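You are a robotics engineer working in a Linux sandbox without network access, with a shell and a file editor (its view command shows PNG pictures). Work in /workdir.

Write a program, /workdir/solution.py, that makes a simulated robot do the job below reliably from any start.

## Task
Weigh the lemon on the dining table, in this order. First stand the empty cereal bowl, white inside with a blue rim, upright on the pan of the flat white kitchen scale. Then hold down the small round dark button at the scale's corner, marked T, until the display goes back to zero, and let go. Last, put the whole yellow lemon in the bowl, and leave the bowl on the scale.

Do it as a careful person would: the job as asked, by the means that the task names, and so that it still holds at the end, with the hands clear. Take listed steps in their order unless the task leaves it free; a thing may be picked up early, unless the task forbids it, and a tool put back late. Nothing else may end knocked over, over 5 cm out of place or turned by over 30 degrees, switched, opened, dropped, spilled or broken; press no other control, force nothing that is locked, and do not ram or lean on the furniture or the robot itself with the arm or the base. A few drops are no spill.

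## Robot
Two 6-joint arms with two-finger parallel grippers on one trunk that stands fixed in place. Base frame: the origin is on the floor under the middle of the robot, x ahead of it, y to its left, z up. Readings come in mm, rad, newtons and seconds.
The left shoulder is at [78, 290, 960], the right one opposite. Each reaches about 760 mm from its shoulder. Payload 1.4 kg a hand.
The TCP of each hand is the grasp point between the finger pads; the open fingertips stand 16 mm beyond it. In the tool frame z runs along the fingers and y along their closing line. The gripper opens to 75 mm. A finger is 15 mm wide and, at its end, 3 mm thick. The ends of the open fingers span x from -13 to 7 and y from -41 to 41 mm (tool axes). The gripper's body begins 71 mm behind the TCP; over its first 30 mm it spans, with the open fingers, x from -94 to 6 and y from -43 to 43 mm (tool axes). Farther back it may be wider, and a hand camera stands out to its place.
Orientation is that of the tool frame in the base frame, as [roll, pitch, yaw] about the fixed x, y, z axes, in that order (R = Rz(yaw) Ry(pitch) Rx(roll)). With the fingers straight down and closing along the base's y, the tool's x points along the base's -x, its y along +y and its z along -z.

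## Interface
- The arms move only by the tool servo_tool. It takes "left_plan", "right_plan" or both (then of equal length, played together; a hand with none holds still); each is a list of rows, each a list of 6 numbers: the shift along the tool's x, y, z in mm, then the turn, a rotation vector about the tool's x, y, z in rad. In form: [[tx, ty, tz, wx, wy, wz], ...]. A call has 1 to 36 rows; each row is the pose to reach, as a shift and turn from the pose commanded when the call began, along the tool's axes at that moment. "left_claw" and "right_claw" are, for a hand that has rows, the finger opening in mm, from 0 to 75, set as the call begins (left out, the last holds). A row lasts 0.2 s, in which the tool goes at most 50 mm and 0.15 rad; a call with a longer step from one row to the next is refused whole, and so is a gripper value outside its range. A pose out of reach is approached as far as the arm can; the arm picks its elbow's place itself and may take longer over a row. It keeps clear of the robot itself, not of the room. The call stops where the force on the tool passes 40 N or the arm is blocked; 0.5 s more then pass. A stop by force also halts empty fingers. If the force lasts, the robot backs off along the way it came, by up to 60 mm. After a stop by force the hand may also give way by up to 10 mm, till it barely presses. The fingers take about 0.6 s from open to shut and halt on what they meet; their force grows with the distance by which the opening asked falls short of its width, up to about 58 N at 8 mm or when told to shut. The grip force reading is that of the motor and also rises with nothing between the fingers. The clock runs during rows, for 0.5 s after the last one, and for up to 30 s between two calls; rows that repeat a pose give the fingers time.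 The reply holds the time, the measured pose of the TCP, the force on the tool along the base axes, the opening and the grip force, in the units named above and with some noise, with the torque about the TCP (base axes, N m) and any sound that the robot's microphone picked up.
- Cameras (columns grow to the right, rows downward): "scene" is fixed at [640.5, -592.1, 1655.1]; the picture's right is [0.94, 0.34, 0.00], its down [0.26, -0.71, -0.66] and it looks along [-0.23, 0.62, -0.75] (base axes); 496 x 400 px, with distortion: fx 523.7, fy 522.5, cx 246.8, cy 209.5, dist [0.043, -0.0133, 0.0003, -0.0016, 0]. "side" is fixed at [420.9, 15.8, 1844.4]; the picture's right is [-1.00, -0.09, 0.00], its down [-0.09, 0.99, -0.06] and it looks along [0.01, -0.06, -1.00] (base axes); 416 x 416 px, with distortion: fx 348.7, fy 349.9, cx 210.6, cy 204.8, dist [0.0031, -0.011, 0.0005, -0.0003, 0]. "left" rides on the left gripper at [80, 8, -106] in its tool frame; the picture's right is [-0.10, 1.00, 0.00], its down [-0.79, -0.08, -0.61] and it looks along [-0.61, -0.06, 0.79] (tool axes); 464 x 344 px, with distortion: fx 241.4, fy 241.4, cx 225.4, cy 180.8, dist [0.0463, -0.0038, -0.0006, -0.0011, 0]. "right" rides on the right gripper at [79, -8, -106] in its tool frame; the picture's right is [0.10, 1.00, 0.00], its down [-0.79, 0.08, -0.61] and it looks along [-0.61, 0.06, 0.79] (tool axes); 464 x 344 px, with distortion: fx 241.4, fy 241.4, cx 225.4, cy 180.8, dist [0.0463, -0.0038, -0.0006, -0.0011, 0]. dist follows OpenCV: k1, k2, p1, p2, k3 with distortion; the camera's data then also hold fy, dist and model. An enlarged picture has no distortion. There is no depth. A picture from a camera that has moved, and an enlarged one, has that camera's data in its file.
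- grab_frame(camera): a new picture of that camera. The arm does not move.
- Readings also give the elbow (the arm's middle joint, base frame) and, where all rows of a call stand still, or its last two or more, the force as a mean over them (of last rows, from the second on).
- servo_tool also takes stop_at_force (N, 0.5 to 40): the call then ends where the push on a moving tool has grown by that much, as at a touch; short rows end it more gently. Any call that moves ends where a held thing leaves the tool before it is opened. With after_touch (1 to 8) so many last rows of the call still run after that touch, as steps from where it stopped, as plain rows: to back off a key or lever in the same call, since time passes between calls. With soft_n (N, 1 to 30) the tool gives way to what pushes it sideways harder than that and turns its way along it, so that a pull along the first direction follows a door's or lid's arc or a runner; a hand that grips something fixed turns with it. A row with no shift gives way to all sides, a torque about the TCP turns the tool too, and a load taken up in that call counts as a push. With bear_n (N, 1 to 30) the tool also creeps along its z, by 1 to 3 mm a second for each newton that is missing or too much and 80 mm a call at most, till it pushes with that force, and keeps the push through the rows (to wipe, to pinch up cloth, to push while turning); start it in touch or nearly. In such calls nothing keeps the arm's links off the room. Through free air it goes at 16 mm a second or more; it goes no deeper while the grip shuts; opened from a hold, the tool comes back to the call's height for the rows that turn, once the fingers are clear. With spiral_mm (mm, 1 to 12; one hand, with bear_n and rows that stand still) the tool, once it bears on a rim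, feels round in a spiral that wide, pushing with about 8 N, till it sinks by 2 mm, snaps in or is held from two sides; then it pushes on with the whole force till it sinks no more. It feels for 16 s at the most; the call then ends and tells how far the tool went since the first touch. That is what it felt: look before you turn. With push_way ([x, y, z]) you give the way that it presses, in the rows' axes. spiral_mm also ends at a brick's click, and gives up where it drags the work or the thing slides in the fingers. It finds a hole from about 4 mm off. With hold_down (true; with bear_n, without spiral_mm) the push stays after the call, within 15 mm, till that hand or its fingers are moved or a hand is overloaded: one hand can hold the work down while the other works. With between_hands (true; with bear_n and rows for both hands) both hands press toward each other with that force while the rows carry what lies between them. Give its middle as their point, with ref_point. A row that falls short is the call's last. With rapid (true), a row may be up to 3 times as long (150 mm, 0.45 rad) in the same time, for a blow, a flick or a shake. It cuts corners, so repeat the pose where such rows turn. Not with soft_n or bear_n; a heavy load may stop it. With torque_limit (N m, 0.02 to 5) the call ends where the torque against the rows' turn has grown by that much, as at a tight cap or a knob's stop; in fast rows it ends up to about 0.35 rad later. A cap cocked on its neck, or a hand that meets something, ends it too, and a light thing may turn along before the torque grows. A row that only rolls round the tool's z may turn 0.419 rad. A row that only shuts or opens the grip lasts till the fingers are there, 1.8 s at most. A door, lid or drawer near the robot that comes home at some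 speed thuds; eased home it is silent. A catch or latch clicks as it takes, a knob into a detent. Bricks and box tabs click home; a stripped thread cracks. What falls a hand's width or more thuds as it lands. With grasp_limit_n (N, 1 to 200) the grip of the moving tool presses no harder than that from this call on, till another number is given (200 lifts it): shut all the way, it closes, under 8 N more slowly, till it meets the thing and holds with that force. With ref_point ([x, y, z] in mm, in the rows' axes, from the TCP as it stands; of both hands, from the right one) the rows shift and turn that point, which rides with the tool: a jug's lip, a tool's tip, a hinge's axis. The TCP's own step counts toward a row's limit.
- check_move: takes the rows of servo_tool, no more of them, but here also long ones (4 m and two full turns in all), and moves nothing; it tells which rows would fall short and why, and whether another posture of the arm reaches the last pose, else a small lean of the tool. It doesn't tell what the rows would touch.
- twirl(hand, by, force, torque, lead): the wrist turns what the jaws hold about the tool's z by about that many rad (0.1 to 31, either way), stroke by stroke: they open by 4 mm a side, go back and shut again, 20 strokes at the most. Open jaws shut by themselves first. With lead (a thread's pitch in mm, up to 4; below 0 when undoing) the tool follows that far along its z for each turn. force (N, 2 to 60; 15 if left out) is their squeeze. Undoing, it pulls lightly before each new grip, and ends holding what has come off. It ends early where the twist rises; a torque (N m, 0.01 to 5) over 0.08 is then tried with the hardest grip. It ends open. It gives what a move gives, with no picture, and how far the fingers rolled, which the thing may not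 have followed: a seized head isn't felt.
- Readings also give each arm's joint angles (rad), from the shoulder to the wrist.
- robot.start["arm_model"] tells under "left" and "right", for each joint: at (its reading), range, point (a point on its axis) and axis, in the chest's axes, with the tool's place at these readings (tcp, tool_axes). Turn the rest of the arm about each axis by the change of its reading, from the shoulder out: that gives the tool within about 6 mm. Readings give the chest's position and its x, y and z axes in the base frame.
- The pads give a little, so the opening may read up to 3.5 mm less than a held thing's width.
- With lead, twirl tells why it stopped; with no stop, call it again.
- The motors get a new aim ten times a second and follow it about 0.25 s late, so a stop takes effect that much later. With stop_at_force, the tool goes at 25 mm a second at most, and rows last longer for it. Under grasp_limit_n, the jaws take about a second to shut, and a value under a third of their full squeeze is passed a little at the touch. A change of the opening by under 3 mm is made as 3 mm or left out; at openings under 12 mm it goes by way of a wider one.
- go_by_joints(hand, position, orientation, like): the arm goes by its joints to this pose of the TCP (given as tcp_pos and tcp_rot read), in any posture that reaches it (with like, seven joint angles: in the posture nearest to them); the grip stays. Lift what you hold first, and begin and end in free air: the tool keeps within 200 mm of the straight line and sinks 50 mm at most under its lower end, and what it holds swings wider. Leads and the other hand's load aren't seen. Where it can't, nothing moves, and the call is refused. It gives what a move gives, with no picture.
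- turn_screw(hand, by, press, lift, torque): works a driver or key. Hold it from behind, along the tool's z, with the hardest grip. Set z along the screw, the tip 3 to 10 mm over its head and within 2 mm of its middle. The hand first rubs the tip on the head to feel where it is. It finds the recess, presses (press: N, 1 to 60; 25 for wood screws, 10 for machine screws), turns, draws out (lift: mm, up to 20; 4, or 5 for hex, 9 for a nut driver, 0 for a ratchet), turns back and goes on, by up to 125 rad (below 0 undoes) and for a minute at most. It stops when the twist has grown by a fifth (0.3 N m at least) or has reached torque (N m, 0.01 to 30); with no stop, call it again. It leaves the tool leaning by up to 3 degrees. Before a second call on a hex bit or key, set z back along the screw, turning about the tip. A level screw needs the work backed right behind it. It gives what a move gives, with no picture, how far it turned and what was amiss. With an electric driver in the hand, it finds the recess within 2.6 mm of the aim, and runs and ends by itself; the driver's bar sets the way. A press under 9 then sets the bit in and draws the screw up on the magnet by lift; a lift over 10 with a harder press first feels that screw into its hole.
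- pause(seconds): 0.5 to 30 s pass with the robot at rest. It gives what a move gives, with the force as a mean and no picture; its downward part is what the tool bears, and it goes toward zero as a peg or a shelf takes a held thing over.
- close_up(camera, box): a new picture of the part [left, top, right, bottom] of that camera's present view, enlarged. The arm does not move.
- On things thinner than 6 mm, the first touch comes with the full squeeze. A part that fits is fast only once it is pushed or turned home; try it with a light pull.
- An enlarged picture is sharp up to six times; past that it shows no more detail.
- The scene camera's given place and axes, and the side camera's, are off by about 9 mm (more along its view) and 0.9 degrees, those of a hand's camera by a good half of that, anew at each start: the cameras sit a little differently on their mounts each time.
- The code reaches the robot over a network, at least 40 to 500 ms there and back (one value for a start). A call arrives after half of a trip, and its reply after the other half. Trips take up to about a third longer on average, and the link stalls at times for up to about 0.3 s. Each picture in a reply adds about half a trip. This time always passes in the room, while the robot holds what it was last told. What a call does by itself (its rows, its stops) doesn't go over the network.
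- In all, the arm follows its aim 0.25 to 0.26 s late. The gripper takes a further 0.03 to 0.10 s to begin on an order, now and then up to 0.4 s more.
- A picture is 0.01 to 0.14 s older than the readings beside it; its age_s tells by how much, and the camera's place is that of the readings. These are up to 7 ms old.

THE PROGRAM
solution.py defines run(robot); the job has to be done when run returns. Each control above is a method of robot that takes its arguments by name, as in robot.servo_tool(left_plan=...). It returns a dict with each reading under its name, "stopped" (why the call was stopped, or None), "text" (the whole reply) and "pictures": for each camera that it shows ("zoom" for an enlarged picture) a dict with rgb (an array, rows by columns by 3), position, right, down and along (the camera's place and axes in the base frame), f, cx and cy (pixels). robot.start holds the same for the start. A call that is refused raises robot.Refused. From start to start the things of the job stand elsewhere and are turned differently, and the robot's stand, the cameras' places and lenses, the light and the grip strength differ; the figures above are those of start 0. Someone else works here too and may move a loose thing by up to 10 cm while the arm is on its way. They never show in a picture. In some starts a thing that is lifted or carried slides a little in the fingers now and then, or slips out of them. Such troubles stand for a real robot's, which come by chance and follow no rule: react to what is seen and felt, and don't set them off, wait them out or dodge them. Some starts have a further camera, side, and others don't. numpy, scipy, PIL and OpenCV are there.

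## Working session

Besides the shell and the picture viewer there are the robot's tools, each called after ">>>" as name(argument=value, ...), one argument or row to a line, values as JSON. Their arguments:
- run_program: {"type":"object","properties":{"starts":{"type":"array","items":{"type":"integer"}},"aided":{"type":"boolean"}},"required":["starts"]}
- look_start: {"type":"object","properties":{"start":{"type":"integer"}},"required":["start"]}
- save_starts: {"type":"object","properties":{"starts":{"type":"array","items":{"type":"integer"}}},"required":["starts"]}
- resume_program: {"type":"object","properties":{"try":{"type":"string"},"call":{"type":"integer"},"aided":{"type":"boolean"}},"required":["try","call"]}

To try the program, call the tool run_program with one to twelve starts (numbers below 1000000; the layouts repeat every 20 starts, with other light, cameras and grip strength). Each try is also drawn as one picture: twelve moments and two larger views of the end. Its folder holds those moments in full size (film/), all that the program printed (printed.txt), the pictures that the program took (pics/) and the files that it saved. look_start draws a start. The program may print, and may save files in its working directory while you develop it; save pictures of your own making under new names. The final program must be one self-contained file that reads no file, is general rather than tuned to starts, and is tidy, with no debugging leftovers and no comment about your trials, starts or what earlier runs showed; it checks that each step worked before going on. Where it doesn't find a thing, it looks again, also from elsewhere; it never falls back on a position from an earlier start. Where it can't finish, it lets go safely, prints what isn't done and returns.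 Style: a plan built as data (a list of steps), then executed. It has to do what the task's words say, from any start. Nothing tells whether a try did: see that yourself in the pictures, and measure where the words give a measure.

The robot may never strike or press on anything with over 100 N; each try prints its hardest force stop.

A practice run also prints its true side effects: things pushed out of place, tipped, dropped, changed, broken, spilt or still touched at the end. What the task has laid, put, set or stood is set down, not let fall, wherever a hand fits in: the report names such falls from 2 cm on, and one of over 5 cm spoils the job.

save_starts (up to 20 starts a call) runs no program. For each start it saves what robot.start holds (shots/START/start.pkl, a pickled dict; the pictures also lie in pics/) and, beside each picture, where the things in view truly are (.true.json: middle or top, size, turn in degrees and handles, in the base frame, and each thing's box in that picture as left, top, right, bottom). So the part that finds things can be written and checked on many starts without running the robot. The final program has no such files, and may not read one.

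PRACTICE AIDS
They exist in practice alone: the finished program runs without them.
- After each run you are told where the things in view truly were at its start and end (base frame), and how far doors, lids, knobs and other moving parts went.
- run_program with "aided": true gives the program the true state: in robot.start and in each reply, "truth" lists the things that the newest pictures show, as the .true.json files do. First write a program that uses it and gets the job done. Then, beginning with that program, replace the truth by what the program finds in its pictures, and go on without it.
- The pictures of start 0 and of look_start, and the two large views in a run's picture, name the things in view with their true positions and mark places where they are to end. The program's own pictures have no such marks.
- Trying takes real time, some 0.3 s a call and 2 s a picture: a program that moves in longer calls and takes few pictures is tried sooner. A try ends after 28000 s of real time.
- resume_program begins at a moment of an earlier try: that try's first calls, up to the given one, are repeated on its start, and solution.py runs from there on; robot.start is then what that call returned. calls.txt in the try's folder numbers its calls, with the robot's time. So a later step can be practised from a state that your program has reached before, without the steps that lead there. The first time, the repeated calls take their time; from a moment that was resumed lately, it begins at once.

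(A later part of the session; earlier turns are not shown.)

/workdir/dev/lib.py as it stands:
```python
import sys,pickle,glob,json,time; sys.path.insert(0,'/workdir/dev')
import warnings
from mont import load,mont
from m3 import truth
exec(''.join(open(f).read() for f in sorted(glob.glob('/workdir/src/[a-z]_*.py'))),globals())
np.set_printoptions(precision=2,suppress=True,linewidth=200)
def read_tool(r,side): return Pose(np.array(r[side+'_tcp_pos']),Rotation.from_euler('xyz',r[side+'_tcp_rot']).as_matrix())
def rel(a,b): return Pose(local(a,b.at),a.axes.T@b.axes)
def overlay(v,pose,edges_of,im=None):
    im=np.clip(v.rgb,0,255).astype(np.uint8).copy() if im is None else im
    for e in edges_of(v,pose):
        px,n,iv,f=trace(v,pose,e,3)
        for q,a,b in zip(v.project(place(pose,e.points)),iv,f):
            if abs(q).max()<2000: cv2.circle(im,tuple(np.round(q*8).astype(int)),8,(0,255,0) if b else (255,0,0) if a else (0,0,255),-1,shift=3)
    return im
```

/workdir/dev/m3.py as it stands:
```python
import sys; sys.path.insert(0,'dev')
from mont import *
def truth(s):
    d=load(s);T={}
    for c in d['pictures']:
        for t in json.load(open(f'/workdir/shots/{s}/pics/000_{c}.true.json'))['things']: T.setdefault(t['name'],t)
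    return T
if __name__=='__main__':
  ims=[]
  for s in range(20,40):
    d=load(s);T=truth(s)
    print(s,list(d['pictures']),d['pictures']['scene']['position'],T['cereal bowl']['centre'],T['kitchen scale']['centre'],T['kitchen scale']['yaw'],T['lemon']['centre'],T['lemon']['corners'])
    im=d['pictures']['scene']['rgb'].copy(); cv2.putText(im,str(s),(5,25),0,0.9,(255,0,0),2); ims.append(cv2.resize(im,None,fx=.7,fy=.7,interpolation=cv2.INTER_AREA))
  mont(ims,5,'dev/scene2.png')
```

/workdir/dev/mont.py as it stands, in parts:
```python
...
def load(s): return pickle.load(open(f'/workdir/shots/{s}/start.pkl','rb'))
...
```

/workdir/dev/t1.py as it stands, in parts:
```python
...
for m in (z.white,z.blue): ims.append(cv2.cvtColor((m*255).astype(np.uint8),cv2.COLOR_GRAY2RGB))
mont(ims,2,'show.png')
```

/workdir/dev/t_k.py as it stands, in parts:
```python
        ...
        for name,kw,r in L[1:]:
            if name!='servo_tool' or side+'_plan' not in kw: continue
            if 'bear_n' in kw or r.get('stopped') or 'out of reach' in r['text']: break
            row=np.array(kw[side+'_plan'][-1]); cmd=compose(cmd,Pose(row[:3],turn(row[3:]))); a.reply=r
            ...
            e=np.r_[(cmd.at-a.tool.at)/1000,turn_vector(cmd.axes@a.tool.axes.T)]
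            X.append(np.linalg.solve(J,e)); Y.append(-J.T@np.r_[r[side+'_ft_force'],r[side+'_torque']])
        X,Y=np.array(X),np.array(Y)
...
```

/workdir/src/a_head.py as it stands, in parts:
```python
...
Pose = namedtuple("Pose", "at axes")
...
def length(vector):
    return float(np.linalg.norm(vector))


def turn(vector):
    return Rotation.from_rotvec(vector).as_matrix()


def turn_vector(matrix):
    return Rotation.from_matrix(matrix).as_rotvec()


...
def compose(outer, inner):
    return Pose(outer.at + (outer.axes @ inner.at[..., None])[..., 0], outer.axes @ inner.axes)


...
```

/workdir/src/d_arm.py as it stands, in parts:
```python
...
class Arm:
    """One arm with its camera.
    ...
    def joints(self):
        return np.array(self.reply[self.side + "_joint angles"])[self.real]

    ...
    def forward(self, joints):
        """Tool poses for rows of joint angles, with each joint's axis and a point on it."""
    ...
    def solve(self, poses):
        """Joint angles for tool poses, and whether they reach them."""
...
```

```bash
cd /workdir/dev; cat > t_k2.py <<'E'
from lib import *
np.set_printoptions(precision=3,suppress=True,linewidth=200)
XS=[];YS=[]
for f in sorted(glob.glob('/workdir/runs/00[59]*/log.pkl')):
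    L=pickle.load(open(f,'rb')); d=L[0][2]
    for side in ('left','right'):
        a=Arm(type('R',(),{'start':d}),side); cmd=a.tool; X=[];Y=[];Q=[];N=[]
        for n,(name,kw,r) in enumerate(L):
            if name!='servo_tool' or side+'_plan' not in kw: continue
            if 'bear_n' in kw or r.get('stopped') or 'out of reach' in r['text']: break
            row=np.array(kw[side+'_plan'][-1]); cmd=compose(cmd,Pose(row[:3],turn(row[3:]))); a.reply=r
            tool,sp,pv=a.forward(a.joints[None]); J=np.concatenate([np.cross(sp[0],tool.at-pv[0])/1000,sp[0]],1).T
            e=np.r_[(cmd.at-a.tool.at)/1000,turn_vector(cmd.axes@a.tool.axes.T)]
            X.append(np.linalg.solve(J,e)); Y.append(-J.T@np.r_[r[side+'_ft_force'],r[side+'_torque']]); N.append(n)
        X,Y=np.array(X),np.array(Y)
        if len(X)<8: continue
        if '009_start3' in f:
            for n,x,y in zip(N,X,Y): print(n,x,y)
        XS.append(np.diff(X,axis=0));YS.append(np.diff(Y,axis=0))
X,Y=np.vstack(XS),np.vstack(YS)
import matplotlib; matplotlib.use('Agg'); import matplotlib.pyplot as plt
fig,ax=plt.subplots(2,3,figsize=(14,8))
for i in range(6): ax.flat[i].plot(X[:,i],Y[:,i],'.'); ax.flat[i].grid(); ax.flat[i].set_title(f'J{i+1}')
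plt.savefig('show.png')
E
python t_k2.py 2>&1 | tail -70
```

```text
1 [-0.001 -0.005  0.002 -0.003 -0.002 -0.004] [-0.016  0.609  1.7    0.87  -0.034 -0.006]
11 [ 0.001  0.007 -0.009  0.009  0.002 -0.003] [-0.376  0.158 -0.192 -0.292  0.129 -0.045]
12 [-0.001  0.014 -0.014  0.009  0.003 -0.005] [-0.322 -0.543 -1.38  -1.141  0.128 -0.027]
14 [ 0.     0.014 -0.01   0.006  0.005  0.005] [-0.26  -0.681 -1.842 -1.84   0.118  0.34 ]
15 [ 0.003  0.007  0.005 -0.005  0.008  0.01 ] [ 0.461 -0.397 -1.424 -1.496 -0.099  0.266]
16 [ 0.002  0.002  0.001 -0.001  0.005  0.002] [ 0.438  0.987  1.243  0.909 -0.094 -0.132]
17 [ 0.002 -0.005 -0.002  0.003  0.002 -0.002] [ 0.762  0.643  1.085  0.928 -0.182 -0.176]
18 [ 0.001 -0.012  0.003 -0.004  0.    -0.005] [-0.004 -2.206 -2.763 -2.03  -0.078  0.321]
20 [-0.001  0.013  0.003 -0.008 -0.006 -0.004] [-0.463  0.529 -0.141 -0.45   0.165  0.088]
21 [-0.002  0.012  0.004 -0.007 -0.005  0.002] [ 0.349 -0.313 -0.846 -0.799 -0.119  0.143]
23 [-0.004  0.01   0.005 -0.01  -0.004  0.001] [-0.843 -1.014 -2.563 -2.351  0.261  0.423]
24 [-0.003  0.011 -0.002 -0.011 -0.003 -0.004] [-1.282 -2.416 -4.007 -3.344  0.376  0.582]
25 [-0.003  0.013 -0.006  0.002 -0.005 -0.002] [-0.688  0.522 -0.025 -0.288  0.24   0.083]
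26 [-0.002  0.012 -0.007  0.004 -0.001 -0.001] [-0.594  0.446  0.453  0.277  0.089 -0.037]
27 [-0.002 -0.018 -0.034 -0.011 -0.002 -0.003] [-0.67  -2.908 -3.665 -2.773  0.164  0.45 ]
28 [-0.001 -0.048 -0.012 -0.048 -0.004 -0.002] [ 0.333 -2.081  0.493  1.698 -0.235 -0.372]
29 [-0.002 -0.05  -0.003 -0.05  -0.005 -0.001] [ 0.333 -2.88  -1.503 -0.276 -0.232  0.005]
31 [-0.    -0.029 -0.015 -0.039 -0.029  0.002] [-0.462 -2.187 -1.833 -0.843 -0.112  0.074]
34 [-0.002 -0.01  -0.012 -0.037 -0.014 -0.003] [-0.418 -2.493 -2.706 -1.559 -0.039  0.173]
35 [-0.    -0.007 -0.009 -0.034 -0.01  -0.001] [-0.34  -1.367 -1.254 -0.679 -0.003  0.08 ]
36 [ 0.    -0.011 -0.007 -0.032 -0.008  0.001] [-0.375 -1.156 -0.846 -0.386  0.057  0.001]
37 [ 0.001 -0.001 -0.004 -0.035 -0.005  0.003] [-0.588 -0.325 -0.54  -0.437  0.162  0.025]
38 [-0.     0.005 -0.001 -0.028 -0.004  0.005] [-0.289 -0.532 -1.705 -1.37   0.068  0.22 ]
39 [-0.002  0.012 -0.    -0.018 -0.005  0.005] [ 0.119  0.547 -0.048 -0.267 -0.068  0.1  ]
40 [-0.001  0.011 -0.001 -0.004 -0.005  0.004] [ 0.516  0.361  0.062 -0.132 -0.102  0.049]
41 [-0.006 -0.01  -0.006  0.014 -0.008 -0.007] [ 0.088  0.519  1.502  1.22  -0.019 -0.231]
43 [-0.011 -0.007  0.007  0.005  0.001 -0.01 ] [ 0.183  0.221  0.837  0.614 -0.113  0.038]
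65 [ 0.003  0.011  0.002 -0.002 -0.     0.007] [-0.358 -1.069 -2.012 -1.782 -0.035  0.351]
66 [ 0.003  0.017 -0.002 -0.003 -0.002  0.   ] [ 0.244  0.711  0.938  0.664 -0.038 -0.089]
67 [ 0.002  0.018 -0.004  0.    -0.003 -0.002] [-0.539  0.61  -0.183 -0.637  0.179  0.136]
69 [-0.001  0.017 -0.003  0.005 -0.005 -0.006] [ 0.294  1.099  0.704  0.129 -0.002 -0.06 ]
71 [-0.002  0.011  0.009 -0.007 -0.004 -0.002] [ 0.078  0.682  0.248 -0.143  0.066 -0.022]
72 [-0.001  0.004  0.023 -0.02  -0.005  0.003] [-0.54   0.907  0.41  -0.081  0.302 -0.034]
73 [-0.001 -0.     0.002 -0.007 -0.002  0.002] [-0.268  0.067  0.293  0.262  0.093 -0.037]
74 [-0.002 -0.005  0.006 -0.008 -0.     0.002] [-0.353 -0.833 -1.379 -1.011  0.051  0.176]
75 [ 0.    -0.005 -0.001 -0.001  0.002  0.002] [ 0.236  0.747  1.048  0.71  -0.041 -0.138]
76 [-0.001 -0.032  0.005 -0.    -0.001  0.   ] [-0.02  -1.052 -0.307  0.275 -0.057 -0.045]
78 [ 0.005  0.005 -0.007  0.001  0.001  0.008] [-0.655 -1.224 -1.694 -1.654  0.046  0.353]
79 [ 0.004 -0.018 -0.014 -0.003 -0.001 -0.001] [ 0.821 -2.864 -3.534 -2.58  -0.247  0.031]
80 [ 0.001 -0.031  0.005 -0.02  -0.006 -0.008] [ 0.536 -0.471  0.812  1.234 -0.126  0.009]
83 [ 0.002 -0.016  0.009 -0.019 -0.001 -0.008] [ 0.201  0.583  1.451  1.291 -0.061 -0.01 ]
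84 [ 0.003 -0.007 -0.003 -0.01   0.003 -0.003] [-0.135  1.103  3.113  2.793  0.032 -0.063]
85 [ 0.001  0.011 -0.002 -0.013  0.002  0.001] [-0.201  0.363  0.139 -0.039  0.081 -0.02 ]
86 [-0.     0.012 -0.008 -0.006  0.    -0.001] [-0.313  0.659  1.033  0.743  0.119  0.034]
87 [ 0.     0.009 -0.003 -0.008  0.001 -0.   ] [-0.484 -0.414 -1.41  -1.282  0.106  0.002]
88 [ 0.    -0.024  0.004 -0.001  0.001  0.001] [ 0.505 -0.873 -0.348  0.094 -0.15   0.031]
91 [ 0.003 -0.023  0.022 -0.001  0.003  0.002] [-0.133  0.75   1.8    1.646  0.048 -0.019]
92 [-0.002 -0.009  0.012  0.    -0.005 -0.   ] [-0.136  0.267  1.275  0.895  0.028 -0.034]
2 [ 0.     0.001 -0.    -0.006 -0.001  0.005] [ 0.261  0.098  1.074  0.878 -0.195  0.084]
44 [ 0.002  0.017 -0.015 -0.001  0.005 -0.001] [ 0.09  -0.774 -2.077 -1.932 -0.023 -0.039]
45 [ 0.004  0.023 -0.017  0.009  0.004 -0.002] [ 0.674 -0.135 -0.536 -0.561 -0.204  0.044]
47 [-0.003  0.01  -0.     0.001 -0.003  0.004] [ 0.274  0.292  0.358  0.255 -0.092  0.004]
48 [-0.005  0.015  0.006 -0.01  -0.005  0.003] [-0.392  0.326 -1.109 -1.344  0.144  0.26 ]
49 [-0.005  0.016  0.002 -0.009 -0.007  0.003] [-0.483  0.372 -0.52  -0.725  0.171  0.123]
51 [-0.006  0.018 -0.    -0.003 -0.009  0.001] [-0.02   0.695  0.258 -0.055  0.042  0.004]
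53 [-0.003  0.009  0.015 -0.015 -0.002  0.004] [ 0.168 -0.015 -0.335 -0.333 -0.016  0.045]
Traceback (most recent call last):
  File "/workdir/dev/t_k2.py", line 21, in <module>
    import matplotlib; matplotlib.use('Agg'); import matplotlib.pyplot as plt
    ^^^^^^^^^^^^^^^^^
ModuleNotFoundError: No module named 'matplotlib'
```

```bash
cd /workdir/dev; cat > t_k2.py <<'E'
from lib import *
np.set_printoptions(precision=2,suppress=True,linewidth=200)
AA=[];BB=[]
for f in sorted(glob.glob('/workdir/runs/00[59]*/log.pkl')):
    L=pickle.load(open(f,'rb')); d=L[0][2]
    for side in ('left','right'):
        a=Arm(type('R',(),{'start':d}),side); cmd=a.tool; A=[];B=[];S=[]
        for n,(name,kw,r) in enumerate(L):
            if name!='servo_tool' or side+'_plan' not in kw: continue
            if 'bear_n' in kw or r.get('stopped') or 'out of reach' in r['text']: break
            row=np.array(kw[side+'_plan'][-1]); cmd=compose(cmd,Pose(row[:3],turn(row[3:]))); a.reply=r
            tool,sp,pv=a.forward(a.joints[None]); J=np.concatenate([np.cross(sp[0],tool.at-pv[0])/1000,sp[0]],1).T
            e=np.r_[(cmd.at-a.tool.at)/1000,turn_vector(cmd.axes@a.tool.axes.T)]
            dq=np.linalg.solve(J,e)
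            A.append(-np.linalg.inv(J.T)[:3]*dq); B.append(r[side+'_ft_force']); S.append(length(row[:3]))
        A,B,S=map(np.array,(A,B,S))
        if len(A)<8: continue
        m=S[1:]<40
        dA,dB=np.diff(A,axis=0)[m].reshape(-1,6),np.diff(B,axis=0)[m].ravel()
        k=np.linalg.lstsq(dA,dB,rcond=None)[0]
        print(f.split('/')[-2],side,m.sum(),'K',k,'res',(dA@k-dB).reshape(-1,3).std(0),'of',dB.reshape(-1,3).std(0))
        AA.append(dA);BB.append(dB)
A,B=np.vstack(AA),np.concatenate(BB); k=np.linalg.lstsq(A,B,rcond=None)[0]; print(k,(A@k-B).reshape(-1,3).std(0))
for k in ([80,80,80,10,10,10],[80,80,80,40,10,10]): print(k,(A@k-B).reshape(-1,3).std(0))
E
python t_k2.py 2>&1 | tail -70
```

```text
005_start1 left 17 K [ 47.92  11.96  40.76 -27.95  32.4    2.03] res [2.13 1.13 1.65] of [2.97 1.6  1.89]
005_start1 right 36 K [ 42.4   17.39  25.89  -3.48 -31.58   3.34] res [2.86 2.03 1.01] of [3.34 2.4  1.34]
009_start0 left 27 K [-10.63  51.8   24.39 -38.52 -33.46  31.73] res [5.06 2.44 1.46] of [6.76 3.23 1.77]
009_start0 right 9 K [120.81 -15.    -4.26  23.26  51.42 -44.91] res [4.34 2.19 1.24] of [4.51 2.22 1.23]
009_start11 left 7 K [-188.58   23.74   61.1  -110.99   31.6  -134.1 ] res [3.49 3.31 2.65] of [4.6  4.32 1.32]
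009_start11 right 18 K [-66.91  40.18  54.06 -14.19  54.78  29.18] res [4.77 2.84 0.97] of [7.7  4.69 1.83]
009_start3 left 35 K [ -4.42  31.7   23.95 -23.3  -22.69  22.01] res [6.32 3.84 1.22] of [6.66 4.32 1.54]
009_start3 right 5 K [135.75 -54.41  45.42 -76.98 -83.94  33.19] res [1.08 1.05 0.79] of [1.88 1.28 0.61]
009_start5 right 31 K [ 78.86  31.42  23.27 -29.62   4.7  -28.53] res [3.42 2.26 1.55] of [5.64 3.78 1.56]
[ 47.5   30.11  23.6  -22.75  -2.95  -6.27] [4.75 2.85 1.38]
[80, 80, 80, 10, 10, 10] [9.09 5.91 2.28]
[80, 80, 80, 40, 10, 10] [9.95 6.48 2.96]
```

```bash
cd /workdir/dev; cat > t_k3.py <<'E'
from lib import *
np.set_printoptions(precision=1,suppress=True,linewidth=200)
for f,side,lo,hi in (('009_start0','left',76,110),('005_start1','right',0,0)):
    L=pickle.load(open(f'/workdir/runs/{f}/log.pkl','rb')); d=L[0][2]
    a=Arm(type('R',(),{'start':d}),side); cmd=a.tool
    for n,(name,kw,r) in enumerate(L):
        if name!='servo_tool' or side+'_plan' not in kw: continue
        row=np.array(kw[side+'_plan'][-1]); cmd=compose(cmd,Pose(row[:3],turn(row[3:]))); a.reply=r
        if lo<=n<=hi or r['stopped']: print(n,cmd.at-a.tool.at,np.degrees(turn_vector(cmd.axes@a.tool.axes.T)),r['stopped'] or '',[ (k,v) for k,v in r.items() if 'reach' in k])
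E
python t_k3.py; sed -n 108,150p ../runs/009_start5/printed.txt | cut -c1-200
```

```text
76 [-2.  -0.9 -5.9] [-0.4  0.8 -0.1]  []
77 [-2.3 -1.1 -6.2] [-0.4  0.7 -0.2]  []
78 [-2.1 -1.2 -6.3] [-0.3  0.6 -0.2]  []
79 [-0.2 -0.1 -2.3] [-0.   0.  -0.2]  []
80 [ 5.6  0.4 12.4] [ 0.1 -1.5 -0.2]  []
82 [ -6.2 -39.7  22.9] [ 0.8  6.4 -0. ]  [('left hand out of reach, approached as far as the arm can', 'row 8 (row 8: joint 4 at its end (1 is at the shoulder); short by 6.0 mm and 0.0 rad)')]
83 [ -8.2 -39.5  22.4] [0.8 6.8 0. ]  []
84 [ 16.5 -39.3  30.6] [ 0.2  0.  -0.2]  []
85 [ 18.3 -41.7  23.7] [-0.9  0.5 -0.3]  []
86 [ 18.3 -41.3  23.9] [-0.6  0.5 -0.2]  []
87 [ 20.5 -41.3  35.3] [-0.5 -1.  -0.3]  []
88 [ 19.2 -40.7  28.1] [-0.  -0.1  0.1]  []
91 [ 19.  -40.2  22.6] [ 0.3  0.7 -0.1]  []
92 [ 18.2 -40.5  21.2] [ 0.1  0.7 -0.3]  []
93 [ 18.4 -41.2  23.7] [ 0.1  0.5 -0.1]  []
95 [ 20.8 -37.   34.1] [ 0.2 -1.2  0.4]  []
96 [ 20.2 -38.8  31.9] [-0.  -0.6  0.1]  []
97 [ 21.3 -40.   28.1] [-0.1 -0.4 -0.1]  []
98 [ 21.  -40.5  24.9] [-0.2  0.  -0.2]  []
100 [ 17.  -39.7  18.8] [-0.2  1.1 -0.2]  []
101 [ 18.  -39.5  22.1] [-0.2  0.5 -0.1]  []
103 [ 17.  -39.8  22.7] [-0.2  0.6 -0.2]  []
104 [ 16.6 -39.8  20.7] [-0.4  1.  -0.1]  []
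105 [ 18.  -39.6  22.7] [-0.3  0.7 -0.2]  []
106 [ 17.5 -39.6  22.7] [-0.4  0.8 -0.1]  []
107 [ 25.5 -38.6  38.9] [-0.1 -1.3 -0.1]  []
109 [ 12.9 -81.   48.8] [0.5 6.9 0. ]  [('left hand out of reach, approached as far as the arm can', 'row 9 (row 9: joint 4 at its end (1 is at the shoulder); short by 8.0 mm and 0.0 rad)')]
110 [ 13.6 -81.1  52.2] [0.5 6.5 0. ]  []
 display: weight
   78 t114 r n9 d149 w18 -> [530.5  78.1 816.4] F[-2.  -3.2  4.1] gap 0.0   right hand out of reach, approached as far as the arm can 
Setback in 'hold T till the display shows zero': a place is out of the right arm's reach
Job.recover
   79 t115 r n5 d79 w0 -> [472.3  41.3 783.7] F[-7.1 -5.2 -1.3] gap 0.0   right hand out of reach, approached as far as the arm can click
Setback in letting go: a place is out of the right arm's reach
== aim_at_button
   80 t116 r n7 d108 w0 -> [469.6  41.7 802.5] F[ 0.2 -0.8 -3.7] gap 0.0   right hand out of reach, approached as far as the arm can 
Setback in 'hold T till the display shows zero': a place is out of the right arm's reach
Job.recover
   81 t118 r n6 d89 w0 -> [474.1  48.1 842.9] F[-0.6 -0.7 -0.2] gap 0.0   right hand out of reach, approached as far as the arm can 
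Setback in letting go: a place is out of the right arm's reach
== aim_at_button
   82 t119 r n4 d48 w0 -> [468.6  46.4 854.2] F[-0.9 -1.2 -1.4] gap 0.0   right hand out of reach, approached as far as the arm can 
Setback in 'hold T till the display shows zero': a place is out of the right arm's reach
Job.recover
   83 t120 r n3 d37 w0 -> [470.7  49.6 860.2] F[ 0.8  0.5 -2.1] gap 0.0   right hand out of reach, approached as far as the arm can 
Setback in letting go: a place is out of the right arm's reach
== aim_at_button
   84 t121 r n3 d31 w0 -> [467.3  47.3 881.5] F[-0.1  0.1 -2.1] gap 0.0   right hand out of reach, approached as far as the arm can 
   85 t122 r n4 d50 w15 -> [503.9  56.4 869.7] F[-8.8 -6.4 -8.4] gap 0.0 {'right_claw': 0.0}  
   86 t124 r n4 d34 w6 -> [527.9  70.7 866.3] F[-5.8 -4.7 -2.5] gap 0.0   
   87 t126 r n4 d33 w1 -> [526.8  70.1 863.9] F[-4.7 -3.2 -3.5] gap 0.0   
   88 t127 r n4 d31 w1 -> [526.8  70.  863.9] F[-5.4 -3.3 -2.6] gap 0.0   
   89 t129 r n5 d31 w1 -> [526.5  70.3 863.6] F[-4.9 -1.1 -2.4] gap 0.0  stopped in row 5 (right hand): the arm was blocked; the commanded pose is now the measured one 
Setback in 'hold T till the display shows zero': the right arm stopped: stopped in row 5 (right hand): the arm was blocked; the commanded pose is now the measured one
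Job.recover
   90 t130 r n3 d29 w0 -> [520.4  65.2 880. ] F[-0.3  0.7 -2.1] gap 0.0   
== aim_at_button
   91 t132 r n3 d13 w1 -> [522.5  66.2 903.6] F[6.7 5.1 5.3] gap 0.0 {'right_claw': 0.0}  right hand out of reach, approached as far as the arm can 
Setback in 'hold T till the display shows zero': a place is out of the right arm's reach
Job.recover
== aim_at_button
   92 t133 r n3 d16 w1 -> [522.   65.6 899. ] F[7.4 5.7 6. ] gap 0.0 {'right_claw': 0.0}  right hand out of reach, approached as far as the arm can 
   93 t134 r n7 d62 w0 -> [521.4  65.6 893.3] F[4.6 3.7 3. ] gap 0.0   right hand out of reach, approached as far as the arm can 
Setback in 'hold T till the display shows zero': a place is out of the right arm's reach
Job.recover
== aim_at_button
   94 t136 r n3 d9 w0 -> [518.5  62.7 881.3] F[-6.4 -4.5 -6.1] gap 0.0 {'right_claw': 0.0}  right hand out of reach, approached as far as the arm can 
   95 t136 r n5 d44 w2 -> [517.7  62.4 870.5] F[-4.7 -3.3 -5. ] gap 0.0   right hand out of reach, approached as far as the arm can 
Setback in 'hold T till the display shows zero': a place is out of the right arm's reach
Job.recover
   96 t138 r n3 d21 w0 -> [514.3  60.3 894.3] F[ 1.2  0.9 -0.8] gap 0.0   
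```

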